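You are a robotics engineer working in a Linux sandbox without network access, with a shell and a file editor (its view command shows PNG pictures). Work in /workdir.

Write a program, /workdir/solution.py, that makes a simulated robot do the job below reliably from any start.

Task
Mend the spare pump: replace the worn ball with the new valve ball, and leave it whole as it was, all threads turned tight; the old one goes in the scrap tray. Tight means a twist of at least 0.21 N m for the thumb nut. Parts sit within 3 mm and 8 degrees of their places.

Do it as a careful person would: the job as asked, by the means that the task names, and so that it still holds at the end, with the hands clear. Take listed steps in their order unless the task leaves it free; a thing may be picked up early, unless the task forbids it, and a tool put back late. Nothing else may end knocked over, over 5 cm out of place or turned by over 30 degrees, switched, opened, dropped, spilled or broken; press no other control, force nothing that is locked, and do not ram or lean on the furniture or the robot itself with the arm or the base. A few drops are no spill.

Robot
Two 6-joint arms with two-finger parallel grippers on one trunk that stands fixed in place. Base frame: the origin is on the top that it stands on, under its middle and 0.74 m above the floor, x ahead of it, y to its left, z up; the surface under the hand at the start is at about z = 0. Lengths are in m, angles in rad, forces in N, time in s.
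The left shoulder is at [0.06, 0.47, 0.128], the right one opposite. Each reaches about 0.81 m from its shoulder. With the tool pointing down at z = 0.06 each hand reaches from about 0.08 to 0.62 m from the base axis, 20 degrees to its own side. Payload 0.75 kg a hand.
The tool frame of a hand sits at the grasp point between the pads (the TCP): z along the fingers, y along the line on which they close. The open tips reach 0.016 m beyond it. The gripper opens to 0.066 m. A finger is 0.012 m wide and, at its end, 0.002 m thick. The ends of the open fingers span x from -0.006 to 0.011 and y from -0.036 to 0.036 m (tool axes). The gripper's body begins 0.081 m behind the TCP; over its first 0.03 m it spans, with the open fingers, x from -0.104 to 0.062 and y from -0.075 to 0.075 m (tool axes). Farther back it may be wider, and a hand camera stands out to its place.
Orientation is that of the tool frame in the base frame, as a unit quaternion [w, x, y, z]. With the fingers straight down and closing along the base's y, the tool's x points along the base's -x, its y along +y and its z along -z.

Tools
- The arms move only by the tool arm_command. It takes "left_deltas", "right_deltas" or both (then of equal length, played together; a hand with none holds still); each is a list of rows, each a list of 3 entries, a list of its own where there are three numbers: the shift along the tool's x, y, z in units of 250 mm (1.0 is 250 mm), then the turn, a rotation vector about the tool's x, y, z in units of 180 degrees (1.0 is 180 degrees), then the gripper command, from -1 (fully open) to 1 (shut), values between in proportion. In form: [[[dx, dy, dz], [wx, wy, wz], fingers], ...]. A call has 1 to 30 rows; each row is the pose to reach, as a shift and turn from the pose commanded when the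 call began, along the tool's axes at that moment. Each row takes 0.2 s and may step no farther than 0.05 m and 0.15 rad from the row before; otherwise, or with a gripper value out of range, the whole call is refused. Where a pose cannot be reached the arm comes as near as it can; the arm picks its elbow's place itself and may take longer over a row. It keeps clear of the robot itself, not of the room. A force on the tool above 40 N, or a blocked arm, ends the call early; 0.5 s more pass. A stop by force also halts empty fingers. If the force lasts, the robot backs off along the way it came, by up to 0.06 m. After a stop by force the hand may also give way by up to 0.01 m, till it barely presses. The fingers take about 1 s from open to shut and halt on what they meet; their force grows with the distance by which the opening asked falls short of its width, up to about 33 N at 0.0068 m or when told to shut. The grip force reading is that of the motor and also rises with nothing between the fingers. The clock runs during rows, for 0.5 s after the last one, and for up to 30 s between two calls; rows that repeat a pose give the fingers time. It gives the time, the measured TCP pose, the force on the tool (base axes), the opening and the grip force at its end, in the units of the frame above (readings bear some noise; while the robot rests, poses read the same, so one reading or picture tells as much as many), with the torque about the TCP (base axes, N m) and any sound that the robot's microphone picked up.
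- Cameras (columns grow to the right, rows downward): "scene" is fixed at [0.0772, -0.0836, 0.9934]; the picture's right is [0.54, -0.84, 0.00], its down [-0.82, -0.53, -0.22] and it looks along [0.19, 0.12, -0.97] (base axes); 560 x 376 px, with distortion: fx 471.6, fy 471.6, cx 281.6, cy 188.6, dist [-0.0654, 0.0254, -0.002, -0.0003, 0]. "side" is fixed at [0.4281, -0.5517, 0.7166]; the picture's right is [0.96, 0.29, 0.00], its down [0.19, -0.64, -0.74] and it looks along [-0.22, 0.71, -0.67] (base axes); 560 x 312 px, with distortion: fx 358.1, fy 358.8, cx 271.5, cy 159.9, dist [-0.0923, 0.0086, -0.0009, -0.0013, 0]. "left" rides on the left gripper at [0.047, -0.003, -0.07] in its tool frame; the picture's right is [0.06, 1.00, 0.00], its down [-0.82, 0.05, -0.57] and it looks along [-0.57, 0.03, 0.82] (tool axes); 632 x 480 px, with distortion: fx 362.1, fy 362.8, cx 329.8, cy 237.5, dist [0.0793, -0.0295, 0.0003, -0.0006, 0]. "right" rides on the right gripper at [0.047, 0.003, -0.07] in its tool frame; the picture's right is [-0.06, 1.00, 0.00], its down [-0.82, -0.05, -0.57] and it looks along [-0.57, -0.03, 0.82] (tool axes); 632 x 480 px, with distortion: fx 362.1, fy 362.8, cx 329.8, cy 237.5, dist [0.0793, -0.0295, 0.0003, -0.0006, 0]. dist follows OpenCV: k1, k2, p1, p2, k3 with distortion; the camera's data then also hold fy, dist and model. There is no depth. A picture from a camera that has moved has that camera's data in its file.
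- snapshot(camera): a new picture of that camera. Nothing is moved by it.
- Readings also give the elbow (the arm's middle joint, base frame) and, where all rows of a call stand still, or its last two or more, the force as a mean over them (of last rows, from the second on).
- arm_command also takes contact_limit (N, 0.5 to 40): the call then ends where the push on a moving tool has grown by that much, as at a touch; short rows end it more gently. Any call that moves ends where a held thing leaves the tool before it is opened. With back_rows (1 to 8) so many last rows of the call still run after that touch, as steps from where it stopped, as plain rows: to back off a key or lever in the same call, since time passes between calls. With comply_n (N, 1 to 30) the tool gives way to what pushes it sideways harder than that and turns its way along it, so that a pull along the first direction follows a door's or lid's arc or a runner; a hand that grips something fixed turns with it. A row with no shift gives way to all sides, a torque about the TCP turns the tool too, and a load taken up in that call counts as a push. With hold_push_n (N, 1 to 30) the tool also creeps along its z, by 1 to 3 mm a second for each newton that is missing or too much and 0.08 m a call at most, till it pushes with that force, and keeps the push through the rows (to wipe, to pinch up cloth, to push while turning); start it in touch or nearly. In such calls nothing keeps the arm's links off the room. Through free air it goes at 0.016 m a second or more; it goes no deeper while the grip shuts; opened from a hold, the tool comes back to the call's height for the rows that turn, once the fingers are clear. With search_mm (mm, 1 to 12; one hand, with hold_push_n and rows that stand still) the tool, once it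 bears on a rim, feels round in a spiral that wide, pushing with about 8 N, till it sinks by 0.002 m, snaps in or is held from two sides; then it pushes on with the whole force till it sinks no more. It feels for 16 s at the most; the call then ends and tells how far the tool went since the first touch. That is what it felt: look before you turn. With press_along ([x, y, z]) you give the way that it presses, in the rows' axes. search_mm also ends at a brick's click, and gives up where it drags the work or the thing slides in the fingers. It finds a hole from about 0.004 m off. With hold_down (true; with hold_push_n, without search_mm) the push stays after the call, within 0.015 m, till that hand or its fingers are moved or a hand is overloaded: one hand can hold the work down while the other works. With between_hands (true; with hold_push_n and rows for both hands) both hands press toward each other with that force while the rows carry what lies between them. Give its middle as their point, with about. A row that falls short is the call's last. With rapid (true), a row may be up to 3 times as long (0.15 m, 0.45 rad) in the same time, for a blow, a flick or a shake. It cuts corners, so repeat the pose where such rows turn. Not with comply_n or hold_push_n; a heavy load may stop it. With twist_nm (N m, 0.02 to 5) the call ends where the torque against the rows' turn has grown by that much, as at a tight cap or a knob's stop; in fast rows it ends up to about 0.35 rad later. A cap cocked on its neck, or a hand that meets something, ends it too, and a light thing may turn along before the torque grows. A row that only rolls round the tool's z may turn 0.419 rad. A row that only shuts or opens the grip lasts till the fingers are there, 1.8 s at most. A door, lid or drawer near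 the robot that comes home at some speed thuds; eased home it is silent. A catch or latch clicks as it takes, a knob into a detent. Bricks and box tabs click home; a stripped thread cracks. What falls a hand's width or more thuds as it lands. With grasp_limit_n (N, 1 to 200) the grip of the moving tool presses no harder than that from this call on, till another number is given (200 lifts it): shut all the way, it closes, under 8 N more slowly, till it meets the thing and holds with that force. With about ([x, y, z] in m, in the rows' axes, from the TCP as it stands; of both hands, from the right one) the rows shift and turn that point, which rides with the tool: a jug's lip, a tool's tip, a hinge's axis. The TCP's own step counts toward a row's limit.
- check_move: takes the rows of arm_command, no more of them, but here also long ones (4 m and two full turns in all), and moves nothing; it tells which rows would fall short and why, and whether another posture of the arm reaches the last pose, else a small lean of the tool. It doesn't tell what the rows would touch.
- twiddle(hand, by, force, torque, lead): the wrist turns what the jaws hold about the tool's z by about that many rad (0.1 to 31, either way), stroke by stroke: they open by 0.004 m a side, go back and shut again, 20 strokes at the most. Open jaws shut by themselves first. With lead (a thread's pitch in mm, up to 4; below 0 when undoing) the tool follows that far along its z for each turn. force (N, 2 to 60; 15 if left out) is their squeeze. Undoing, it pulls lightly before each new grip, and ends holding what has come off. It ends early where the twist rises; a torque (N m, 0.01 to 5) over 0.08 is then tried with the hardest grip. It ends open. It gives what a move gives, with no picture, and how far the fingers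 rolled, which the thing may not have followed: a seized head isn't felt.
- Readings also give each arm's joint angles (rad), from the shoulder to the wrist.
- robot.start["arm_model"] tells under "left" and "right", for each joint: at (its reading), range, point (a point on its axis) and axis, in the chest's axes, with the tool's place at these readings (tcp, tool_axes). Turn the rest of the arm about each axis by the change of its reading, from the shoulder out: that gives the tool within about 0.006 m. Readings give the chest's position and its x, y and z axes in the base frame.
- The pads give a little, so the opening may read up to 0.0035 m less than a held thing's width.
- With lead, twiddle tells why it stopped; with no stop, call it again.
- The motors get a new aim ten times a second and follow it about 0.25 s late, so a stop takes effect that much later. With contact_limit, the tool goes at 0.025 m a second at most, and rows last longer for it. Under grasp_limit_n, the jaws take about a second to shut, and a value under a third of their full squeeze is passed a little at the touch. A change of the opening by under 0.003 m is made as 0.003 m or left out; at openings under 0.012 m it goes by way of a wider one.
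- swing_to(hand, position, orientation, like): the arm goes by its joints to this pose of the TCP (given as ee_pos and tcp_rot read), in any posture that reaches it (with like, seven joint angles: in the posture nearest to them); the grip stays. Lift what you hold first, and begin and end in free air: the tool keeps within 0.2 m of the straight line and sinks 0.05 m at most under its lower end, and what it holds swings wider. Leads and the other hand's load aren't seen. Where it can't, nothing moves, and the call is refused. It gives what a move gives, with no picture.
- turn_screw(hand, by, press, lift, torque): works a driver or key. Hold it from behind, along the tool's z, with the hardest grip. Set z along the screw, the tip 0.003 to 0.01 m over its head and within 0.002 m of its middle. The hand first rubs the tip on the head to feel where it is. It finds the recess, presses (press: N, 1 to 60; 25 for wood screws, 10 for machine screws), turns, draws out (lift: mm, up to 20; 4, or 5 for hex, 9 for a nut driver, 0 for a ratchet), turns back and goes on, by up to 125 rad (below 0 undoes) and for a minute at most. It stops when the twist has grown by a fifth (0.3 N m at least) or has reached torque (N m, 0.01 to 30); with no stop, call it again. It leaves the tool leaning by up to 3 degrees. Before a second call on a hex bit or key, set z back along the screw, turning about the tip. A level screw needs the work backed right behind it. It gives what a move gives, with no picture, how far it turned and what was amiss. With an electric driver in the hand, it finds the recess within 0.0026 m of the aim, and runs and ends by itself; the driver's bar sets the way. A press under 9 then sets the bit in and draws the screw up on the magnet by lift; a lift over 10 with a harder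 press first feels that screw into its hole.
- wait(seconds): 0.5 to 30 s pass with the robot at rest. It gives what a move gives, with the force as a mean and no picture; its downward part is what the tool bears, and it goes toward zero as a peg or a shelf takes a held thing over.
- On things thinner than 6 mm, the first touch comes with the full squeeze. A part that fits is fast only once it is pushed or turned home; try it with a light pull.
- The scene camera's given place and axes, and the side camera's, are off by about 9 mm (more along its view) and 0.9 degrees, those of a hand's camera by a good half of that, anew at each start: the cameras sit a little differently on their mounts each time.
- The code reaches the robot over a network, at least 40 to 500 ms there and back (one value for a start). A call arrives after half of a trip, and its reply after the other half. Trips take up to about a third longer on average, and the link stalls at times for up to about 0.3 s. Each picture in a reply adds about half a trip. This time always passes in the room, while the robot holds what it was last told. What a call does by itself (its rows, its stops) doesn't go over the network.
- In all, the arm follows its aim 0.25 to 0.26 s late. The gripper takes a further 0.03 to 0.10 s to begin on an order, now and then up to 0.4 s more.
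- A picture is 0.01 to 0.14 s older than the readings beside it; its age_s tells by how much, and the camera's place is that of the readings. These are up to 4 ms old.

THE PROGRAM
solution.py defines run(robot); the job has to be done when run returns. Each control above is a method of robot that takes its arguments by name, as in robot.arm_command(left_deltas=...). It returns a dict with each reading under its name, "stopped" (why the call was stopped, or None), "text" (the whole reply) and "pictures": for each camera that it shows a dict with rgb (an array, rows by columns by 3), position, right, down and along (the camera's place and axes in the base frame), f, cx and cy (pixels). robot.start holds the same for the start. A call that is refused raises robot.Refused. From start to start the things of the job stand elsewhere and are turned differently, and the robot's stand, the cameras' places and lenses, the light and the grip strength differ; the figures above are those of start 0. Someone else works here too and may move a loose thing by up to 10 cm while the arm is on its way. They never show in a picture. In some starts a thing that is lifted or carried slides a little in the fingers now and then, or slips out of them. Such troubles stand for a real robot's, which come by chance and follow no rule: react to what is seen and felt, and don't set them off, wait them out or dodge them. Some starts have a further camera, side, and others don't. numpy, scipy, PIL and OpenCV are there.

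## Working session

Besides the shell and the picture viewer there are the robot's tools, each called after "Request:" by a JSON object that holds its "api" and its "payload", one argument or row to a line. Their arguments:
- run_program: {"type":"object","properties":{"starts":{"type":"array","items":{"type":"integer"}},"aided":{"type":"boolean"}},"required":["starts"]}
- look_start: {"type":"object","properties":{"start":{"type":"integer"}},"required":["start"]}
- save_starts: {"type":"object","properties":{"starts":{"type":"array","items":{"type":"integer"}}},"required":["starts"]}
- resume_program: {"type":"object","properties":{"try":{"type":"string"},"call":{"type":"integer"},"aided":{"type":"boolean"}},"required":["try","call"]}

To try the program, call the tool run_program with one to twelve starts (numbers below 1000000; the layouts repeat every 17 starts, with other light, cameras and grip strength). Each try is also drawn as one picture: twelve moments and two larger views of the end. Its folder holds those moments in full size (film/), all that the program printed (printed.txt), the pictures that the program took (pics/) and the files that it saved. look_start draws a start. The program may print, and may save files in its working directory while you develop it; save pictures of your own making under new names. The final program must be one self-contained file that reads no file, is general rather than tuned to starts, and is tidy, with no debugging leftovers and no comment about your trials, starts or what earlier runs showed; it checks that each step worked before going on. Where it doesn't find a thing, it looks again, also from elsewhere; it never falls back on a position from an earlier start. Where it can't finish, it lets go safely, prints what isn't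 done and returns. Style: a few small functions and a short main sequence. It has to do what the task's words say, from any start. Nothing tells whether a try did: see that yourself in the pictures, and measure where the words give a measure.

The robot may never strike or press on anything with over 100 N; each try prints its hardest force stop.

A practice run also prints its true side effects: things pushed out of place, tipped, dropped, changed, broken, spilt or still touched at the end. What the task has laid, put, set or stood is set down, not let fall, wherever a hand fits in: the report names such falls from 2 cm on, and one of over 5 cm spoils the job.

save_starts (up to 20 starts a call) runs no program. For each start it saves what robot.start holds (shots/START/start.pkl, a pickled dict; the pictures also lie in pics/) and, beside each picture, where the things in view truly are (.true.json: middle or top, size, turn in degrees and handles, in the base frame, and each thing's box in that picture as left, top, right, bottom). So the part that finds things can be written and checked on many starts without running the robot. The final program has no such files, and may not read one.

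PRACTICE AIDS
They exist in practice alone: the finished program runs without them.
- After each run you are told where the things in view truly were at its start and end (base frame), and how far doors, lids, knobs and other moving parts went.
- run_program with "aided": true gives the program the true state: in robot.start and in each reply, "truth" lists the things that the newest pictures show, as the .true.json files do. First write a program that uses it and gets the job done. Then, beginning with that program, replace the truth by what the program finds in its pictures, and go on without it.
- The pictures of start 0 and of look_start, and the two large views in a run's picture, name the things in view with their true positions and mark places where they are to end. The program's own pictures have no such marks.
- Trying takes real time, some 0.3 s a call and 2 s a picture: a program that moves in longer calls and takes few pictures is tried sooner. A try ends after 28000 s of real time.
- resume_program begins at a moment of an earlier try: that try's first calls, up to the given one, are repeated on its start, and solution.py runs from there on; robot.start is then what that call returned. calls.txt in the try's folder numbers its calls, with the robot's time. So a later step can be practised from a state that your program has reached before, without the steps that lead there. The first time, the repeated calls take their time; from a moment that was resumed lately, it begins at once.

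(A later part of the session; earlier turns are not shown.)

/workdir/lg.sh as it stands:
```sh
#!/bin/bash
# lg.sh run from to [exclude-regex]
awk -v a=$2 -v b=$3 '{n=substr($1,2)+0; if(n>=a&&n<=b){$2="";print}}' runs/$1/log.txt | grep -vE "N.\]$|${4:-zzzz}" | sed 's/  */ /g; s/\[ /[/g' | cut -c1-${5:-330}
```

Request:
{"api": "run_program", "payload": {
  "starts": [106,111,117,118,121,126,127,128,129,130,131,110],
  "aided": true
}}

```text
start 106: the program ran to its end; ended at 150 s after 92 calls; force stops 0; side effects: pump nut0 is still touched; picture: runs/016_start106/film.png
truly, at the start (base frame, m): valve ball middle [0.393, 0.041, 0.011], turned 95.0 degrees; manifold middle [0.235, 0.01, 0.122], turned -90.0 degrees; thumb nut middle [0.235, 0.12, 0.11], turned -90.0 degrees; thumb nut middle [0.235, -0.1, 0.11], turned -90.0 degrees; pump scrap top [0.293, 0.223, 0.004], turned -62.0 degrees; scrap tray middle [0.293, 0.223, 0.015], turned -62.0 degrees; ball rest middle [0.315, -0.24, 0.006], turned -90.0 degrees; leaflet middle [0.536, 0.063, 0.133], turned -90.0 degrees
truly, at the end (base frame, m): valve ball middle [0.393, 0.041, 0.011], turned 95.0 degrees; manifold middle [0.235, 0.01, 0.122], turned -90.0 degrees; thumb nut middle [0.279, 0.416, 0.254], turned -131.0 degrees; thumb nut middle [0.235, -0.1, 0.11], turned -90.0 degrees; pump scrap top [0.293, 0.223, 0.004], turned -62.0 degrees; scrap tray middle [0.293, 0.223, 0.015], turned -62.0 degrees; ball rest middle [0.315, -0.24, 0.006], turned -90.0 degrees; sealed spares carton middle [0.595, 0.375, 0.015], turned -84.0 degrees; sealed spares carton middle [0.595, -0.355, 0.015], turned -94.0 degrees; sealed lacquer tin middle [0.605, 0.54, 0.039], turned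 -45.0 degrees; painted swatch middle [0.615, -0.51, 0.009], turned -120.0 degrees
Mishap: the left nut slipped out of the fingers.
Mishap: there is no room for a hand round the left nut.
Mishap: there is no room for a hand round the left nut.
Mishap: there is no room for a hand round the left nut.
Mishap: there is no room for a hand round the left nut.
Mishap: there is no room for a hand round the left nut.
Mishap: there is no room for a hand round the left nut.
Mishap: there is no room for a hand round the left nut.
Stopped: a step failed again and again. Not done: take off the left nut; take off the right nut; take off the manifold; single out the worn ball; take off the cage; scrap the worn ball; put on the new ball; put on the cage; put on the manifold; screw on the left nut; screw on the right nut; screw on the left nut.
wall 210 cpu 14 03:34:59

start 111: the program ran to its end; ended at 1266 s after 818 calls; force stops 0; side effects: none; picture: runs/016_start111/film.png
truly, at the start (base frame, m): valve ball middle [0.326, -0.143, 0.011], turned -38.0 degrees; manifold middle [0.185, 0.06, 0.122], turned -90.0 degrees; thumb nut middle [0.185, 0.17, 0.11], turned -90.0 degrees; thumb nut middle [0.185, -0.05, 0.11], turned -90.0 degrees; pump scrap top [0.325, 0.073, 0.004], turned -65.0 degrees; scrap tray middle [0.325, 0.073, 0.015], turned -65.0 degrees; ball rest middle [0.265, -0.19, 0.006], turned -90.0 degrees; leaflet middle [0.515, 0.089, 0.133], turned -89.0 degrees
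truly, at the end (base frame, m): valve ball middle [0.185, 0.015, 0.108], turned 24.0 degrees; manifold middle [0.185, 0.061, 0.122], turned -90.0 degrees; thumb nut middle [0.185, 0.17, 0.11], turned -91.0 degrees; thumb nut middle [0.185, -0.05, 0.11], turned -111.0 degrees; worn ball middle [0.326, 0.077, 0.015], turned 10.0 degrees; pump scrap top [0.325, 0.072, 0.004], turned -65.0 degrees; ball rest middle [0.265, -0.19, 0.006], turned -90.0 degrees; sealed spares carton middle [0.545, 0.425, 0.015], turned -84.0 degrees; sealed spares carton middle [0.545, -0.305, 0.015], turned -94.0 degrees; painted swatch middle [0.565, -0.46, 0.009], turned -120.0 degrees; sealed lacquer tin middle [0.555, 0.59, 0.039], turned -45.0 degrees; scrap tray middle [0.325, 0.072, 0.015], turned -65.0 degrees; sealed lacquer tin middle [0.555, -0.69, 0.039], turned -113.0 degrees; leaflet middle [0.515, 0.089, 0.133], turned -89.0 degrees
Mishap: the manifold slipped out of the fingers.
Mishap: the cage slipped out of the fingers.
Mishap: the cage slipped out of the fingers.
Mishap: the cage is not where it was put.
Mishap: the cage is not where it was put.
Mishap: the manifold slipped out of the fingers.
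Mishap: the left nut slipped out of the fingers.
The pump is mended.
wall 1553 cpu 121 03:57:18

start 117: the program ran to its end; ended at 1349 s after 858 calls; force stops 0; side effects: none; picture: runs/016_start117/film.png
truly, at the start (base frame, m): valve ball middle [0.274, 0.118, 0.011], turned 132.0 degrees; manifold middle [0.135, 0.01, 0.122], turned -90.0 degrees; thumb nut middle [0.135, 0.12, 0.11], turned -90.0 degrees; thumb nut middle [0.135, -0.1, 0.11], turned -90.0 degrees; pump scrap top [0.084, 0.193, 0.004], turned -158.0 degrees; leaflet middle [0.412, -0.002, 0.133], turned -80.0 degrees; sealed spares carton middle [0.495, -0.355, 0.015], turned -94.0 degrees; painted swatch middle [0.515, -0.51, 0.009], turned -120.0 degrees; scrap tray middle [0.084, 0.193, 0.015], turned -158.0 degrees; ball rest middle [0.215, -0.24, 0.006], turned -90.0 degrees; sealed spares carton middle [0.495, 0.375, 0.015], turned -84.0 degrees; sealed lacquer tin middle [0.505, -0.74, 0.039], turned -113.0 degrees
truly, at the end (base frame, m): valve ball middle [0.136, -0.035, 0.108], turned -35.0 degrees; manifold middle [0.135, 0.011, 0.122], turned -90.0 degrees; thumb nut middle [0.135, 0.12, 0.11], turned -141.0 degrees; thumb nut middle [-0.022, -0.43, 0.013], turned 32.0 degrees; worn ball middle [0.084, 0.194, 0.015], turned -68.0 degrees; pump scrap top [0.084, 0.193, 0.004], turned -158.0 degrees; ball rest middle [0.215, -0.24, 0.006], turned -90.0 degrees; sealed spares carton middle [0.495, 0.375, 0.015], turned -84.0 degrees; sealed spares carton middle [0.495, -0.355, 0.015], turned -94.0 degrees; sealed lacquer tin middle [0.505, 0.54, 0.039], turned -45.0 degrees; painted swatch middle [0.515, -0.51, 0.009], turned -120.0 degrees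; scrap tray middle [0.084, 0.193, 0.015], turned -158.0 degrees
Mishap: the left nut slipped out of the fingers.
Mishap: the right nut slipped out of the fingers.
Mishap: the new ball slipped out of the fingers.
Mishap: the cage slipped out of the fingers.
Mishap: the cage is not where it was put.
Mishap: the manifold slipped out of the fingers.
Mishap: the right nut slipped out of the fingers.
Mishap: the right nut slipped out of the fingers.
Mishap: no hand reaches the place for the right nut.
Mishap: no hand reaches the place for the right nut.
Mishap: no hand reaches the place for the right nut.
Mishap: no hand reaches the place for the right nut.
Mishap: no hand reaches the place for the right nut.
Mishap: no hand reaches the place for the right nut.
Stopped: a step failed again and again. Not done: screw on the right nut; screw on the left nut.
wall 1649 cpu 162 03:58:25

start 118: the program ran to its end; ended at 1304 s after 790 calls; force stops 0; side effects: none; picture: runs/016_start118/film.png
truly, at the start (base frame, m): valve ball middle [0.267, -0.15, 0.011], turned -164.0 degrees; manifold middle [0.185, -0.04, 0.122], turned -90.0 degrees; thumb nut middle [0.185, 0.07, 0.11], turned -90.0 degrees; thumb nut middle [0.185, -0.15, 0.11], turned -90.0 degrees; pump scrap top [0.214, 0.192, 0.004], turned -21.0 degrees; leaflet middle [0.487, -0.096, 0.133], turned -94.0 degrees; sealed lacquer tin middle [0.555, 0.49, 0.039], turned -45.0 degrees; ball rest middle [0.265, -0.29, 0.006], turned -90.0 degrees; sealed spares carton middle [0.545, 0.325, 0.015], turned -84.0 degrees; sealed spares carton middle [0.545, -0.405, 0.015], turned -94.0 degrees; scrap tray middle [0.214, 0.192, 0.015], turned -21.0 degrees
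truly, at the end (base frame, m): valve ball middle [0.185, -0.084, 0.108], turned 108.0 degrees; manifold middle [0.185, -0.04, 0.122], turned -90.0 degrees; thumb nut middle [0.185, 0.07, 0.11], turned 75.0 degrees; thumb nut middle [0.185, -0.15, 0.11], turned 38.0 degrees; worn ball middle [0.217, 0.194, 0.015], turned 174.0 degrees; pump scrap top [0.215, 0.19, 0.004], turned -21.0 degrees; ball rest middle [0.265, -0.29, 0.006], turned -90.0 degrees; scrap tray middle [0.215, 0.19, 0.015], turned -21.0 degrees; sealed lacquer tin middle [0.555, 0.49, 0.039], turned -45.0 degrees; sealed spares carton middle [0.545, -0.405, 0.015], turned -94.0 degrees; sealed spares carton middle [0.545, 0.325, 0.015], turned -84.0 degrees; painted swatch middle [0.565, -0.56, 0.009], turned -120.0 degrees; leaflet middle [0.487, -0.096, 0.133], turned -94.0 degrees
Mishap: the left nut slipped out of the fingers.
Mishap: the right nut slipped out of the fingers.
Mishap: the manifold slipped out of the fingers.
Mishap: the manifold slipped out of the fingers.
Mishap: the worn ball slipped out of the fingers.
Mishap: the right nut slipped out of the fingers.
The pump is mended.
wall 1617 cpu 97 03:57:14

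start 121: the program ran to its end; ended at 950 s after 667 calls; force stops 0; side effects: pump ball worn was dropped, not set down; picture: runs/016_start121/film.png
truly, at the start (base frame, m): valve ball middle [0.379, 0.056, 0.011], turned -167.0 degrees; manifold middle [0.285, -0.04, 0.122], turned -90.0 degrees; thumb nut middle [0.285, 0.07, 0.11], turned -90.0 degrees; thumb nut middle [0.285, -0.15, 0.11], turned -90.0 degrees; pump scrap top [0.321, 0.213, 0.004], turned 69.0 degrees; scrap tray middle [0.321, 0.213, 0.015], turned 69.0 degrees; ball rest middle [0.365, -0.29, 0.006], turned -90.0 degrees; leaflet middle [0.55, -0.064, 0.133], turned -97.0 degrees
truly, at the end (base frame, m): valve ball middle [0.284, -0.086, 0.108], turned 148.0 degrees; manifold middle [0.284, -0.04, 0.122], turned -90.0 degrees; thumb nut middle [0.285, 0.07, 0.11], turned -100.0 degrees; thumb nut middle [0.285, -0.15, 0.11], turned -109.0 degrees; worn ball middle [0.325, 0.216, 0.015], turned 107.0 degrees; pump scrap top [0.319, 0.215, 0.004], turned 70.0 degrees; ball rest middle [0.365, -0.29, 0.006], turned -90.0 degrees; scrap tray middle [0.319, 0.215, 0.015], turned 70.0 degrees; sealed spares carton middle [0.645, -0.405, 0.015], turned -94.0 degrees; sealed lacquer tin middle [0.655, 0.49, 0.039], turned -45.0 degrees
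Mishap: the cage slipped out of the fingers.
Mishap: the worn ball slipped out of the fingers.
Mishap: the left nut slipped out of the fingers.
The pump is mended.
wall 1240 cpu 71 03:51:01

start 126: the program ran to its end; ended at 492 s after 348 calls; force stops 0; side effects: pump cage1 is still touched; picture: runs/016_start126/film.png
truly, at the start (base frame, m): valve ball middle [0.472, -0.304, 0.011], turned -47.0 degrees; manifold middle [0.285, -0.04, 0.122], turned -90.0 degrees; thumb nut middle [0.285, 0.07, 0.11], turned -90.0 degrees; thumb nut middle [0.285, -0.15, 0.11], turned -90.0 degrees; pump scrap top [0.282, 0.188, 0.004], turned -118.0 degrees; scrap tray middle [0.282, 0.188, 0.015], turned -118.0 degrees; ball rest middle [0.365, -0.29, 0.006], turned -90.0 degrees; leaflet middle [0.575, -0.008, 0.133], turned -96.0 degrees
truly, at the end (base frame, m): valve seat middle [0.285, 0.005, 0.092], turned -90.0 degrees; valve ball middle [0.285, 0.005, 0.108], turned -90.0 degrees; ball cage middle [0.285, 0.006, 0.111], turned -90.0 degrees; valve seat middle [0.284, -0.085, 0.092], turned -90.0 degrees; valve ball middle [0.284, -0.085, 0.108], turned 29.0 degrees; ball cage middle [0.177, -0.516, 0.025], turned 6.0 degrees; manifold middle [0.145, -0.173, 0.034], turned -91.0 degrees; thumb nut middle [0.141, 0.112, 0.012], turned -137.0 degrees; thumb nut middle [0.255, -0.286, 0.012], turned -154.0 degrees; worn ball middle [0.285, 0.19, 0.015], turned -61.0 degrees; pump scrap top [0.282, 0.186, 0.004], turned -118.0 degrees; ball rest middle [0.365, -0.29, 0.006], turned -90.0 degrees; scrap tray middle [0.282, 0.186, 0.015], turned -118.0 degrees; sealed lacquer tin middle [0.655, 0.49, 0.039], turned -45.0 degrees
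Mishap: the cage slipped out of the fingers.
Mishap: the right arm was stopped: out of reach.
Mishap: the right arm was stopped: out of reach.
Mishap: the right arm was stopped: out of reach.
Stopped: the right arm was stopped: out of reach. Not done: put on the cage; put on the manifold; screw on the left nut; screw on the right nut; screw on the left nut.
wall 667 cpu 47 03:41:27

start 127: the program ran to its end; ended at 1204 s after 713 calls; force stops 0; side effects: none; picture: runs/016_start127/film.png
truly, at the start (base frame, m): valve ball middle [0.36, 0.009, 0.011], turned -64.0 degrees; manifold middle [0.235, 0.01, 0.122], turned -90.0 degrees; thumb nut middle [0.235, 0.12, 0.11], turned -90.0 degrees; thumb nut middle [0.235, -0.1, 0.11], turned -90.0 degrees; pump scrap top [0.271, 0.222, 0.004], turned 19.0 degrees; scrap tray middle [0.271, 0.222, 0.015], turned 19.0 degrees; leaflet middle [0.541, -0.01, 0.133], turned -79.0 degrees; ball rest middle [0.315, -0.24, 0.006], turned -90.0 degrees
truly, at the end (base frame, m): valve ball middle [0.235, -0.035, 0.108], turned -95.0 degrees; manifold middle [0.234, 0.011, 0.122], turned -90.0 degrees; thumb nut middle [0.235, 0.12, 0.11], turned 139.0 degrees; thumb nut middle [0.235, -0.1, 0.11], turned -104.0 degrees; worn ball middle [0.268, 0.22, 0.015], turned -90.0 degrees; pump scrap top [0.271, 0.222, 0.004], turned 19.0 degrees; ball rest middle [0.315, -0.24, 0.006], turned -90.0 degrees; scrap tray middle [0.271, 0.222, 0.015], turned 19.0 degrees; sealed spares carton middle [0.595, -0.355, 0.015], turned -94.0 degrees; sealed spares carton middle [0.595, 0.375, 0.015], turned -84.0 degrees; sealed lacquer tin middle [0.605, 0.54, 0.039], turned -45.0 degrees; painted swatch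 middle [0.615, -0.51, 0.009], turned -120.0 degrees
Mishap: the worn ball slipped out of the fingers.
Mishap: the new ball slipped out of the fingers.
Mishap: the manifold slipped out of the fingers.
Mishap: the left nut slipped out of the fingers.
The pump is mended.
wall 1395 cpu 69 03:54:10

start 128: the program ran to its end; ended at 1097 s after 838 calls; force stops 0; side effects: none; picture: runs/016_start128/film.png
truly, at the start (base frame, m): valve ball middle [0.326, -0.143, 0.011], turned -38.0 degrees; manifold middle [0.185, 0.06, 0.122], turned -90.0 degrees; thumb nut middle [0.185, 0.17, 0.11], turned -90.0 degrees; thumb nut middle [0.185, -0.05, 0.11], turned -90.0 degrees; pump scrap top [0.325, 0.073, 0.004], turned -65.0 degrees; ball rest middle [0.265, -0.19, 0.006], turned -90.0 degrees; scrap tray middle [0.325, 0.073, 0.015], turned -65.0 degrees; leaflet middle [0.515, 0.089, 0.133], turned -89.0 degrees; sealed spares carton middle [0.545, -0.305, 0.015], turned -94.0 degrees
truly, at the end (base frame, m): manifold middle [0.186, 0.061, 0.122], turned -90.0 degrees; thumb nut middle [0.185, 0.17, 0.11], turned -160.0 degrees; thumb nut middle [0.185, -0.05, 0.11], turned 151.0 degrees; worn ball middle [0.324, 0.076, 0.015], turned -11.0 degrees; pump scrap top [0.321, 0.076, 0.004], turned -65.0 degrees; ball rest middle [0.265, -0.19, 0.006], turned -90.0 degrees; sealed spares carton middle [0.545, 0.425, 0.015], turned -84.0 degrees; sealed spares carton middle [0.545, -0.305, 0.015], turned -94.0 degrees; painted swatch middle [0.565, -0.46, 0.009], turned -120.0 degrees; sealed lacquer tin middle [0.555, 0.59, 0.039], turned -45.0 degrees; scrap tray middle [0.321, 0.076, 0.015], turned -65.0 degrees; sealed lacquer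 tin middle [0.555, -0.69, 0.039], turned -113.0 degrees; leaflet middle [0.515, 0.089, 0.133], turned -89.0 degrees
Mishap: the cage slipped out of the fingers.
Mishap: the fingers did not get hold of the worn ball.
Mishap: the fingers did not get hold of the worn ball.
Mishap: the fingers did not get hold of the worn ball.
Mishap: the worn ball slipped out of the fingers.
Mishap: the manifold slipped out of the fingers.
Mishap: the right nut slipped out of the fingers.
The pump is mended.
wall 1423 cpu 107 03:54:04

start 129: the program ran to its end; ended at 1137 s after 924 calls; force stops 0; side effects: none; picture: runs/016_start129/film.png
truly, at the start (base frame, m): valve ball middle [0.447, -0.164, 0.011], turned 161.0 degrees; manifold middle [0.285, -0.04, 0.122], turned -90.0 degrees; thumb nut middle [0.285, 0.07, 0.11], turned -90.0 degrees; thumb nut middle [0.285, -0.15, 0.11], turned -90.0 degrees; pump scrap top [0.392, 0.197, 0.004], turned -147.0 degrees; scrap tray middle [0.392, 0.197, 0.015], turned -147.0 degrees; ball rest middle [0.365, -0.29, 0.006], turned -90.0 degrees; leaflet middle [0.6, -0.042, 0.133], turned -87.0 degrees
truly, at the end (base frame, m): valve ball middle [0.284, -0.085, 0.108], turned 161.0 degrees; manifold middle [0.284, -0.039, 0.122], turned -90.0 degrees; thumb nut middle [0.285, 0.07, 0.11], turned -139.0 degrees; thumb nut middle [0.284, -0.252, 0.013], turned 2.0 degrees; worn ball middle [0.395, 0.193, 0.015], turned -86.0 degrees; pump scrap top [0.392, 0.197, 0.004], turned -147.0 degrees; ball rest middle [0.365, -0.29, 0.006], turned -90.0 degrees; scrap tray middle [0.392, 0.197, 0.015], turned -147.0 degrees; sealed spares carton middle [0.645, -0.405, 0.015], turned -94.0 degrees;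 sealed lacquer tin middle [0.655, 0.49, 0.039], turned -45.0 degrees
Mishap: the new ball slipped out of the fingers.
Mishap: the right nut slipped out of the fingers.
Mishap: the hand does not get to the right nut.
Mishap: the hand does not get to the right nut.
Mishap: the hand does not get to the right nut.
Mishap: the hand does not get to the right nut.
Mishap: the hand does not get to the right nut.
Mishap: the hand does not get to the right nut.
Mishap: the hand does not get to the right nut.
Stopped: a step failed again and again. Not done: screw on the right nut; screw on the left nut.
wall 1396 cpu 50 03:54:43

start 130: the program ran to its end; ended at 1019 s after 802 calls; force stops 0; side effects: none; picture: runs/016_start130/film.png
truly, at the start (base frame, m): valve ball middle [0.175, -0.164, 0.011], turned -114.0 degrees; manifold middle [0.285, -0.04, 0.122], turned -90.0 degrees; thumb nut middle [0.285, 0.07, 0.11], turned -90.0 degrees; thumb nut middle [0.285, -0.15, 0.11], turned -90.0 degrees; pump scrap top [0.322, 0.16, 0.004], turned -2.0 degrees; scrap tray middle [0.322, 0.16, 0.015], turned -2.0 degrees; ball rest middle [0.365, -0.29, 0.006], turned -90.0 degrees; leaflet middle [0.566, -0.029, 0.133], turned -71.0 degrees
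truly, at the end (base frame, m): valve ball middle [0.284, -0.085, 0.108], turned -159.0 degrees; manifold middle [0.284, -0.04, 0.122], turned -90.0 degrees; thumb nut middle [0.285, 0.07, 0.11], turned -109.0 degrees; thumb nut middle [0.285, -0.15, 0.11], turned -98.0 degrees; worn ball middle [0.319, 0.157, 0.015], turned -127.0 degrees; pump scrap top [0.322, 0.16, 0.004], turned -2.0 degrees; ball rest middle [0.365, -0.29, 0.006], turned -90.0 degrees; scrap tray middle [0.322, 0.16, 0.015], turned -2.0 degrees; sealed spares carton middle [0.645, -0.405, 0.015], turned -94.0 degrees; sealed lacquer tin middle [0.655, 0.49, 0.039], turned -45.0 degrees
Mishap: the left nut slipped out of the fingers.
Mishap: the left nut slipped out of the fingers.
Mishap: the left nut does not sit in its place.
Mishap: the left nut does not sit in its place.
The pump is mended.
wall 1286 cpu 71 03:52:22

start 131: the program ran to its end; ended at 865 s after 650 calls; force stops 0; side effects: none; picture: runs/016_start131/film.png
truly, at the start (base frame, m): valve ball middle [0.29, -0.055, 0.011], turned 47.0 degrees; manifold middle [0.185, -0.04, 0.122], turned -90.0 degrees; thumb nut middle [0.185, 0.07, 0.11], turned -90.0 degrees; thumb nut middle [0.185, -0.15, 0.11], turned -90.0 degrees; pump scrap top [0.299, 0.252, 0.004], turned -81.0 degrees; leaflet middle [0.472, -0.097, 0.133], turned -96.0 degrees; scrap tray middle [0.299, 0.252, 0.015], turned -81.0 degrees; ball rest middle [0.265, -0.29, 0.006], turned -90.0 degrees
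truly, at the end (base frame, m): manifold middle [0.184, -0.041, 0.122], turned -90.0 degrees; thumb nut middle [0.185, 0.07, 0.11], turned -110.0 degrees; thumb nut middle [0.185, -0.15, 0.11], turned -103.0 degrees; worn ball middle [0.3, 0.251, 0.015], turned -6.0 degrees; pump scrap top [0.3, 0.252, 0.004], turned -81.0 degrees; ball rest middle [0.265, -0.29, 0.006], turned -90.0 degrees; scrap tray middle [0.3, 0.252, 0.015], turned -81.0 degrees; sealed lacquer tin middle [0.555, 0.49, 0.039], turned -45.0 degrees; sealed spares carton middle [0.545, -0.405, 0.015], turned -94.0 degrees; sealed spares carton middle [0.545, 0.325, 0.015], turned -84.0 degrees; painted swatch middle [0.565, -0.56, 0.009], turned -120.0 degrees; leaflet middle [0.472, -0.097, 0.133], turned -96.0 degrees
Mishap: the cage slipped out of the fingers.
Mishap: the new ball slipped out of the fingers.
The pump is mended.
wall 1101 cpu 64 03:49:49

start 110: the program ran to its end; ended at 857 s after 634 calls; force stops 0; side effects: none; picture: runs/016_start110/film.png
truly, at the start (base frame, m): valve ball middle [0.36, 0.009, 0.011], turned -64.0 degrees; manifold middle [0.235, 0.01, 0.122], turned -90.0 degrees; thumb nut middle [0.235, 0.12, 0.11], turned -90.0 degrees; thumb nut middle [0.235, -0.1, 0.11], turned -90.0 degrees; pump scrap top [0.271, 0.222, 0.004], turned 19.0 degrees; scrap tray middle [0.271, 0.222, 0.015], turned 19.0 degrees; ball rest middle [0.315, -0.24, 0.006], turned -90.0 degrees; leaflet middle [0.541, -0.01, 0.133], turned -79.0 degrees
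truly, at the end (base frame, m): valve ball middle [0.235, -0.034, 0.108], turned -82.0 degrees; manifold middle [0.234, 0.011, 0.122], turned -90.0 degrees; thumb nut middle [0.235, 0.12, 0.11], turned -139.0 degrees; thumb nut middle [0.235, -0.1, 0.11], turned -103.0 degrees; worn ball middle [0.269, 0.222, 0.015], turned -70.0 degrees; pump scrap top [0.272, 0.222, 0.004], turned 19.0 degrees; ball rest middle [0.315, -0.24, 0.006], turned -90.0 degrees; scrap tray middle [0.272, 0.222, 0.015], turned 19.0 degrees; sealed spares carton middle [0.595, -0.355, 0.015], turned -94.0 degrees; sealed spares carton middle [0.595, 0.375, 0.015], turned -84.0 degrees; sealed lacquer tin middle [0.605, 0.54, 0.039], turned -45.0 degrees; painted swatch middle [0.615, -0.51, 0.009], turned -120.0 degrees
Mishap: the left nut slipped out of the fingers.
Mishap: the new ball slipped out of the fingers.
The pump is mended.
wall 1078 cpu 51 03:48:51
```

```bash
cd /workdir && ./lg.sh 016_start106 55 72 "fit" 170; echo; grep -n "DROP\|MISHAP" runs/016_start126/log.txt | cut -c1-120;  grep -n "DROP\|MISHAP" runs/016_start129/log.txt | cut -c1-120 | head -6; grep -n "DROP\|MISHAP\| red " runs/016_start121/log.txt | cut -c1-120
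```

```text
#55 stroke l z131.7 lag -0,1,-10 f 2,-3,-1 tq 0.0 w 26.4
#56 grip l z131.8 lag -0,1,-10 f 2,-2,-1 tq -0.01 w 26.4
#56 lift 0.0,0.0,0.0 0.0,0.0,0.0 l z131.8 lag -0,1,-10 f 2,-2,-1 tq -0.01 w 26.4
#57 lift 0.1,0.1,-0.6 -0.0,-0.0,0.0 l z132.4 lag -0,1,-13 f 1,-2,-3 tq 0.01 w 26.4
#58 lift 0.3,-0.3,-3.0 -0.2,-0.1,-0.2 l z134.8 lag -1,1,-15 f 1,-2,-4 tq -0.03 w 26.4
#59 lift 0.7,-1.1,-8.2 -0.7,-0.5,-0.2 l z140.0 lag -1,2,-16 f -0,0,-3 tq -0.01 w 26.4
#60 lift 0.3,-0.6,-13.8 -0.8,-0.6,-0.2 l z145.6 lag -1,2,-18 f -0,1,-3 tq 0.0 w 26.4
#60 free manifold [('left', array([0.36, 0.41]), 75, np.float64(0.012))]
#60 free left nut [('left', array([0.395, 0.325]), 0, np.float64(0.0))]
#61 hold -0.1,0.2,0.5 0.6,-0.5,-0.0 [0.0003 0.0158 -0.9999 -0.0008 -0.0003 0.0263]
#61 free manifold [('left', array([0.36, 0.41]), 75, np.float64(0.012))]
#61 free left nut [('left', array([0.395, 0.325]), 0, np.float64(0.0))]
#61 plan left nut left 3.5 [1. -0. -5.]
#62 arm_command ['stopped in row 4 (left hand): the held thing left the tool; the commanded pose is now the measured one']
#62 MISHAP the left nut slipped out of the fingers
#64 free manifold [('left', array([0.36, 0.41]), 75, np.float64(0.012))]
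#64 free left nut [('left', array([0.395, 0.325]), 0, np.float64(0.0))]
#67 recognised left nut 0.9468085106382979
#67 found left nut [-111.9 82.7 22. ] tilt [0.1 -0.4] yaw -0.0 true [-112. 83. 12.] 180
#67 plan left nut left 79.2 [-18. -31. 50.]
#69 recognised left nut 0.7616580310880829
#69 spot left nut [-104.1 76.4 29.8] tilt [2.7 -1.2] yaw -0.1 true [-112. 83. 12.] 180
#71 spot left nut [-106.5 76.4 29.6] tilt [2. -0.8] yaw -0.0 true [-112. 83. 12.] 180
#71 settle 7.2,-7.5,-11.4 -0.1,0.5,-0.0 l z52.7 lag -1,3,-0 f 0,1,1 tq 0.04 w 40.6
#72 settle -0.2,-4.2,0.3 -0.5,0.6,0.1 l z41.0 lag 0,6,-3 f -1,4,1 tq 0.07 w 40.6

452:#301 400.8 DROP cage [ 0.229 -0.429  0.208]
453:#302 401.8 MISHAP the cage slipped out of the fingers
1227:#343 487.0 MISHAP the right arm was stopped: out of reach
1229:#344 487.9 MISHAP the right arm was stopped: out of reach
1231:#345 488.8 MISHAP the right arm was stopped: out of reach
282:#256 384.2 DROP new ball [ 0.449 -0.16   0.177]
283:#257 385.3 MISHAP the new ball slipped out of the fingers
561:#487 685.1 DROP right nut [ 0.251 -0.276  0.137]
562:#488 686.2 MISHAP the right nut slipped out of the fingers
890:#577 792.7 MISHAP the hand does not get to the right nut
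963:#636 850.4 MISHAP the hand does not get to the right nut
220:#202 307.2 DROP cage [ 0.292 -0.168  0.211]
221:#203 308.4 MISHAP the cage slipped out of the fingers
1554:#276 422.0 DROP worn ball [0.327 0.211 0.14 ]
1555:#277 423.1 MISHAP the worn ball slipped out of the fingers
1583:#295 449.2 red 9536 1.0
1596:#307 461.4 red 2100 1.0
1790:#447 616.1 MISHAP the left nut slipped out of the fingers
```

```bash
cd /workdir && ./lg.sh 016_start106 73 92 "fit|free" 170; echo; ./lg.sh 016_start126 302 348 "fit|free|recogn" 170; echo; ./lg.sh 016_start129 488 530 "fit|free|recogn" 170; echo;  ./lg.sh 016_start121 276 310 "fit|free|recogn" 170
```

```text
#73 settle -0.5,-0.8,0.5 -0.4,0.6,-0.2 l z40.8 lag 1,6,-3 f 0,3,1 tq -0.01 w 40.6
#73 settle 5.9,-4.4,-8.9 -0.4,0.6,-0.2 l z40.8 lag 1,6,-3 f 0,3,1 tq -0.01 w 40.6
#74 settle 2.1,-0.9,-1.6 -0.3,0.2,-0.1 l z33.5 lag -0,6,-3 f 1,3,2 tq 0.09 w 40.6
#75 settle 4.9,-1.7,-8.7 -0.2,0.3,-0.2 l z34.2 lag -0,5,-3 f -0,4,0 tq 0.07 w 40.6
#76 settle 2.4,1.2,-2.3 -0.1,0.3,0.2 l z27.8 lag -2,3,-2 f 0,1,2 tq 0.07 w 40.6
#77 settle -0.1,2.7,-1.3 0.5,-0.1,0.2 l z26.8 lag -1,1,-1 f -1,-2,1 tq 0.04 w 40.6
#78 settle -0.7,2.3,-1.2 0.9,-0.2,-0.2 l z26.7 lag -0,-1,-0 f -0,-2,0 tq -0.07 w 40.6
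#79 settle -1.0,-1.0,0.8 0.4,-0.0,-0.2 l z24.7 lag 0,0,-1 f 0,-1,1 tq -0.01 w 40.6
#80 settle -0.3,-1.4,1.2 0.3,0.0,0.0 l z24.3 lag 0,2,-2 f 0,0,-0 tq -0.08 w 40.6
#81 settle -0.1,-1.9,1.4 -0.0,-0.0,0.1 l z24.1 lag 0,3,-4 f 0,2,0 tq -0.02 w 40.6
#83 spot left nut [-107.5 76. 28.2] tilt [1.6 -0.3] yaw -0.0 true [-112. 83. 12.] 180
#84 grip l z25.4 lag 1,4,-3 f 1,3,2 tq -0.1 w 26.4
#85 hold 0.0,1.9,-0.2 0.1,-0.6,-0.0 [0.5858 -0.0056 0.8104 -0.0052 0.0002 0.0002]
#85 MISHAP there is no room for a hand round the left nut
#87 hold -0.3,-0.1,0.6 -0.2,-0.4,0.2 [0.5799 -0.0005 0.8147 -0.0055 0.0001 0.0009]
#87 MISHAP there is no room for a hand round the left nut
#88 hold -0.0,-0.0,0.0 -0.0,0.1,0.0 [0.5808 -0.0005 0.8141 -0.0055 0.0001 0.0009]
#88 MISHAP there is no room for a hand round the left nut
#89 hold 0.0,0.0,-0.0 0.1,-0.1,-0.0 [0.5798 -0.0017 0.8148 -0.0055 0.0001 0.0008]
#89 MISHAP there is no room for a hand round the left nut
#90 hold 0.0,-0.0,0.0 -0.1,0.0,0.0 [0.58 -0.0004 0.8146 -0.0054 0. 0.0008]
#90 MISHAP there is no room for a hand round the left nut
#91 hold -0.0,0.0,0.0 0.0,0.0,-0.0 [0.5801 -0.0015 0.8146 -0.0054 0.0001 0.0008]
#91 MISHAP there is no room for a hand round the left nut
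#92 hold -0.0,0.0,0.0 0.0,-0.0,-0.0 [0.5798 -0.0023 0.8148 -0.0055 0.0001 0.0009]
#92 MISHAP there is no room for a hand round the left nut

#302 MISHAP the cage slipped out of the fingers
#306 found cage NOT SEEN
#308 found cage [-101.2 -467.5 29.8] tilt [-3.6 1.1] yaw -0.3 true [-109. -477. 19.] 160
#308 plan cage right 81.2 [9. 35. 2.]
#311 spot cage NOT SEEN
#313 found cage NOT SEEN
#316 found cage [-103.5 -470.6 33.9] tilt [-9.4 0.9] yaw -0.3 true [-109. -477. 19.] 161
#316 plan cage right 84.4 [18. 31. -11.]
#319 spot cage NOT SEEN
#321 found cage NOT SEEN
#324 found cage NOT SEEN
#327 found cage NOT SEEN
#329 found cage [-101.6 -468.8 34.5] tilt [-4.8 2.4] yaw -0.3 true [-108. -477. 19.] 161
#329 plan cage right 81.9 [9. 35. 2.]
#332 spot cage [-100.1 -471.7 37.9] tilt [-10.9 2. ] yaw -0.5 true [-108. -477. 19.] 161
#334 spot cage [-99.1 -471.6 37.4] tilt [-10.8 2.3] yaw -0.5 true [-108. -477. 19.] 161
#334 settle -10.2,2.7,-12.5 0.1,0.5,0.2 r z51.9 lag 1,-0,1 f 1,-1,1 tq -0.02 w 47.9
#335 settle -2.4,0.5,-2.0 0.3,-0.1,0.1 r z41.4 lag 1,-0,0 f 0,0,2 tq 0.01 w 47.9
#336 settle 0.0,0.3,-0.6 0.3,-0.2,-0.1 r z40.0 lag 1,-0,-1 f 1,1,1 tq -0.03 w 47.9
#336 settle -7.8,2.1,-9.6 0.3,-0.2,-0.1 r z40.0 lag 1,-0,-1 f 1,1,1 tq -0.03 w 47.9
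#337 settle -1.9,0.5,-2.9 0.3,-0.2,-0.2 r z33.3 lag 1,-0,-0 f 0,-0,2 tq -0.07 w 47.9
#337 settle -7.1,1.7,-8.8 0.3,-0.2,-0.2 r z33.3 lag 1,-0,-0 f 0,-0,2 tq -0.07 w 47.9
#338 settle -1.9,0.1,-2.1 0.1,-0.1,-0.4 r z26.6 lag 2,-0,0 f 1,0,2 tq -0.04 w 47.9
#339 settle -0.5,0.3,-0.2 0.3,0.1,-0.0 r z24.7 lag 2,-0,0 f 1,-0,2 tq 0.0 w 47.9
#340 spot cage [-99.1 -470.7 37.2] tilt [-12.2 1. ] yaw -0.3 true [-108. -477. 19.] 162
#341 grip r z23.6 lag 1,-0,-1 f 4,-0,5 tq -0.02 w 32.3
#342 hold -0.0,-0.1,0.3 0.4,0.2,0.2 [-0.489 -0.0128 0.8722 0.0103 0.0006 -0.0087]
#342 plan cage right 6.0 [32. -17. 55.]
#343 arm_command ["right hand out of reach, approached as far as the arm can: row 1 (row 1: the arm would meet the robot's body; short by 0.028 m and 0.0 rad)"]
#343 MISHAP the right arm was stopped: out of reach
#344 arm_command ["right hand out of reach, approached as far as the arm can: row 1 (row 1: the arm would meet the robot's body; short by 0.039 m and 0.0 rad)"]
#344 MISHAP the right arm was stopped: out of reach
#345 arm_command ["right hand out of reach, approached as far as the arm can: row 1 (row 1: the arm would meet the robot's body; short by 0.038 m and 0.0 rad)"]
#345 MISHAP the right arm was stopped: out of reach
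#346 arm_command ["right hand out of reach, approached as far as the arm can: row 1 (row 1: the arm would meet the robot's body; short by 0.038 m and 0.0 rad)"]
#346 plan cage right 6.4 [32. -17. 55.]
#347 arm_command ["right hand out of reach, approached as far as the arm can: row 1 (row 1: the arm would meet the robot's body; short by 0.037 m and 0.0 rad)"]
#348 arm_command ["right hand out of reach, approached as far as the arm can: row 1 (row 1: the arm would meet the robot's body; short by 0.038 m and 0.0 rad)"]

#488 MISHAP the right nut slipped out of the fingers
#492 found right nut [-72.2 -284.8 19.6] tilt [-1.7 1. ] yaw 0.4 true [-72. -280. 12.] 180
#492 plan right nut right 77.0 [-18. -31. -75.]
#495 spot right nut [-68.4 -277.9 25.6] tilt [0.2 0.7] yaw 0.4 true [-72. -280. 12.] 180
#497 spot right nut [-69.3 -278.8 25.1] tilt [-0.2 0.7] yaw 0.4 true [-72. -280. 12.] 180
#497 settle 9.2,-6.0,-12.5 0.1,0.1,0.0 r z49.1 lag -2,1,0 f 0,1,2 tq -0.06 w 40.8
#498 settle 1.5,-1.7,-4.0 -0.0,0.1,0.0 r z40.6 lag -2,1,2 f 0,-0,2 tq -0.05 w 40.8
#499 settle -0.4,0.4,-0.7 -0.1,0.1,0.0 r z37.3 lag -1,0,2 f -1,1,2 tq -0.08 w 40.8
#499 settle 5.9,-3.2,-10.2 -0.1,0.1,0.0 r z37.3 lag -1,0,2 f -1,1,2 tq -0.08 w 40.8
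#500 settle 1.7,-0.6,-2.3 -0.2,0.2,0.0 r z29.4 lag -1,0,2 f 0,1,2 tq -0.03 w 40.8
#500 settle 5.9,-3.0,-8.7 -0.2,0.2,0.0 r z29.4 lag -1,0,2 f 0,1,2 tq -0.03 w 40.8
#501 settle 1.2,-0.6,-1.4 -0.3,0.2,0.0 r z22.1 lag -1,1,2 f 0,1,2 tq -0.07 w 40.8
#502 settle 0.0,0.3,-0.5 -0.2,0.3,-0.1 r z21.2 lag -1,0,2 f -0,0,2 tq -0.07 w 40.8
#503 spot right nut [-69.7 -280.4 25.7] tilt [-1.5 2. ] yaw 0.4 true [-72. -280. 12.] 180
#504 grip r z21.1 lag -0,-1,2 f -2,2,4 tq -0.04 w 26.9
#505 hold -0.3,0.8,0.2 -0.0,0.2,0.0 [0.6425 0.0048 0.7663 -0.0072 -0.0001 -0.0004]
#505 plan right nut right 3.7 [35. 10. -119.]
#508 hold -0.1,-0.1,0.3 -0.2,-0.3,0.2 [0.639 0.0093 0.7691 -0.0073 -0.0002 -0.0002]
#508 settle 0.0,0.6,-25.4 0.6,0.2,0.1 r z60.4 lag -0,-1,3 f 1,-1,2 tq 0.05 w 26.9
#509 settle -0.3,0.4,-4.4 0.5,0.2,-0.1 r z39.4 lag 0,-1,2 f 0,0,1 tq 0.08 w 26.9
#510 lower 0.4,0.6,-37.2 0.4,0.1,0.2 r z35.3 lag -0,-1,1 f -0,-0,1 tq 0.1 w 26.9
#511 lower 0.6,0.1,-33.9 -0.0,-0.1,-0.3 r z32.0 lag -1,-1,0 f 0,-0,0 tq 0.06 w 26.9
#512 lower -0.1,-0.5,-30.8 -0.2,-0.1,-0.2 r z28.9 lag -0,-1,0 f -1,1,2 tq 0.07 w 26.9
#513 lower 0.0,0.3,-27.6 -0.0,-0.2,-0.0 r z25.7 lag -1,-1,0 f 1,0,1 tq 0.08 w 26.9
#514 lower 0.3,0.6,-25.4 0.0,-0.2,0.1 r z23.5 lag -1,-2,1 f 1,0,2 tq 0.1 w 26.9
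#515 lower -0.5,0.2,-22.1 0.1,0.1,0.5 r z20.2 lag -0,-2,1 f 0,-2,6 tq 0.09 w 26.9
#516 lower -0.7,-0.6,-21.9 -0.3,0.2,0.5 r z20.0 lag 0,-1,3 f -1,-4,10 tq 0.12 w 26.9
#518 open r z19.7 lag -0,-1,1 f 0,-1,-1 tq 0.04 w 40.8
#520 spot right nut [-5.5 -231.5 3. ] tilt [-1.7 53.6] yaw 90.7 true [-1. -212. 13.] 68
#522 plan right nut right 36.6 [-12. -0. -134.]
#524 spot right nut [2.3 -226.8 10.4] tilt [-2.3 53.2] yaw 91.2 true [-1. -212. 13.] 68
#526 spot right nut [1.8 -227.2 9.6] tilt [-2.4 53.2] yaw 91.4 true [-1. -212. 13.] 68
#526 settle 1.3,-3.1,-19.0 0.4,-0.4,0.6 r z63.4 lag -2,-0,4 f -0,1,2 tq -0.04 w 40.8
#527 settle -0.8,-0.8,-4.0 0.0,-0.2,0.1 r z48.4 lag -1,-0,4 f 0,-0,2 tq -0.05 w 40.8
#527 settle -0.7,-3.1,-15.8 0.0,-0.2,0.1 r z48.4 lag -1,-0,4 f 0,-0,2 tq -0.05 w 40.8
#528 settle -1.2,-1.2,-2.6 0.2,0.1,-0.5 r z35.2 lag 0,1,3 f 1,0,2 tq -0.03 w 40.8
#528 settle -1.1,-2.7,-10.4 0.2,0.1,-0.5 r z35.2 lag 0,1,3 f 1,0,2 tq -0.03 w 40.8
#529 settle -0.8,-2.1,-3.7 -0.3,0.2,-0.5 r z28.5 lag 1,2,5 f -2,-3,16 tq 0.31 w 40.8
#530 settle -0.3,-0.4,1.5 -0.2,0.1,-0.0 r z28.0 lag 1,2,1 f 0,1,2 tq 0.01 w 40.8

#276 arm_command ['heard: thud']
#276 DROP worn ball [0.327 0.211 0.14 ]
#277 MISHAP the worn ball slipped out of the fingers
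#282 found worn ball [46.8 284.6 13.7] tilt [-0. 0.] yaw 0.2 true [47. 287. 15.] 132
#282 plan worn ball left 14.5 [-0. 0. -65.]
#284 spot worn ball [46.3 284.3 17.2] tilt [-0. -0.] yaw 0.2 true [47. 287. 15.] 132
#286 spot worn ball [46.1 284.7 16.8] tilt [-0. -0.] yaw 0.2 true [47. 287. 15.] 132
#286 settle 0.7,-1.1,-17.2 -0.2,-0.3,-0.4 l z63.0 lag -1,2,2 f 1,-0,2 tq -0.02 w 35.6
#287 settle -0.1,-0.1,-2.9 -0.1,-0.2,-0.1 l z48.7 lag -1,1,1 f 1,-0,1 tq 0.01 w 35.6
#287 settle -0.1,-0.1,-14.9 -0.1,-0.2,-0.1 l z48.7 lag -1,1,1 f 1,-0,1 tq 0.01 w 35.6
#288 settle -0.4,0.6,-2.3 0.0,-0.1,-0.1 l z36.1 lag -0,1,1 f 0,-1,2 tq -0.03 w 35.6
#288 settle -0.4,0.6,-10.3 0.0,-0.1,-0.1 l z36.1 lag -0,1,1 f 0,-1,2 tq -0.03 w 35.6
#289 settle 0.4,0.2,-0.8 -0.3,0.1,0.4 l z26.6 lag -1,1,-1 f 1,-0,2 tq 0.03 w 35.6
#290 spot worn ball [45.9 284.5 16.2] tilt [0. 0.] yaw 0.2 true [47. 287. 15.] 132
#291 grip l z24.8 lag -1,0,-2 f 1,-1,2 tq -0.03 w 19.6
#292 hold -1.4,-0.6,2.0 -0.0,0.0,-0.0 [0.0033 -0.001 -1. -0.001 0.0001 0.0106]
#292 plan worn ball left 8.7 [0. 0. 25.]
#295 hold 0.1,0.1,0.0 0.0,0.0,0.0 [-0. 0. -1. -0.0009 0.0002 0.0106]
#295 red 9536 1.0
#295 settle -0.5,-1.6,-34.3 -0.4,-0.1,-0.4 l z71.9 lag 1,2,1 f 1,-0,1 tq -0.01 w 19.6
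#296 settle 1.0,0.6,-6.2 -0.1,-0.1,-0.2 l z43.8 lag -1,1,1 f 2,-1,2 tq -0.04 w 19.6
#297 settle 1.3,1.0,-0.6 0.1,0.1,0.4 l z38.2 lag -2,-0,-0 f 0,-1,2 tq 0.01 w 19.6
#298 lower 1.2,0.0,-33.2 -0.2,-0.2,0.4 l z33.8 lag -2,-0,-1 f -1,-0,1 tq 0.01 w 19.6
#299 lower -0.0,-0.1,-30.6 -0.2,-0.2,0.4 l z31.2 lag -2,0,-1 f -0,-0,2 tq 0.01 w 19.6
#300 lower -0.9,0.3,-28.0 0.1,-0.1,0.0 l z28.6 lag -1,-0,-1 f 1,-2,1 tq -0.02 w 19.6
#301 lower -0.7,0.5,-25.7 0.1,-0.0,0.0 l z26.3 lag -1,-1,0 f 0,-1,1 tq -0.03 w 19.6
#302 lower -0.8,0.4,-24.1 0.2,-0.0,-0.1 l z24.7 lag -0,-1,1 f 0,0,8 tq -0.03 w 19.6
#304 open l z24.4 lag -0,-1,-1 f -0,-1,2 tq -0.01 w 35.6
#305 plan worn ball left 10.5 [-0. -0. 39.]
#307 spot worn ball [38.6 253.6 16.9] tilt [0. -0.] yaw -19.8 true [40. 256. 15.] 129
#307 red 2100 1.0
#307 plan new ball right 9.9 [23. 6. 46.]
```

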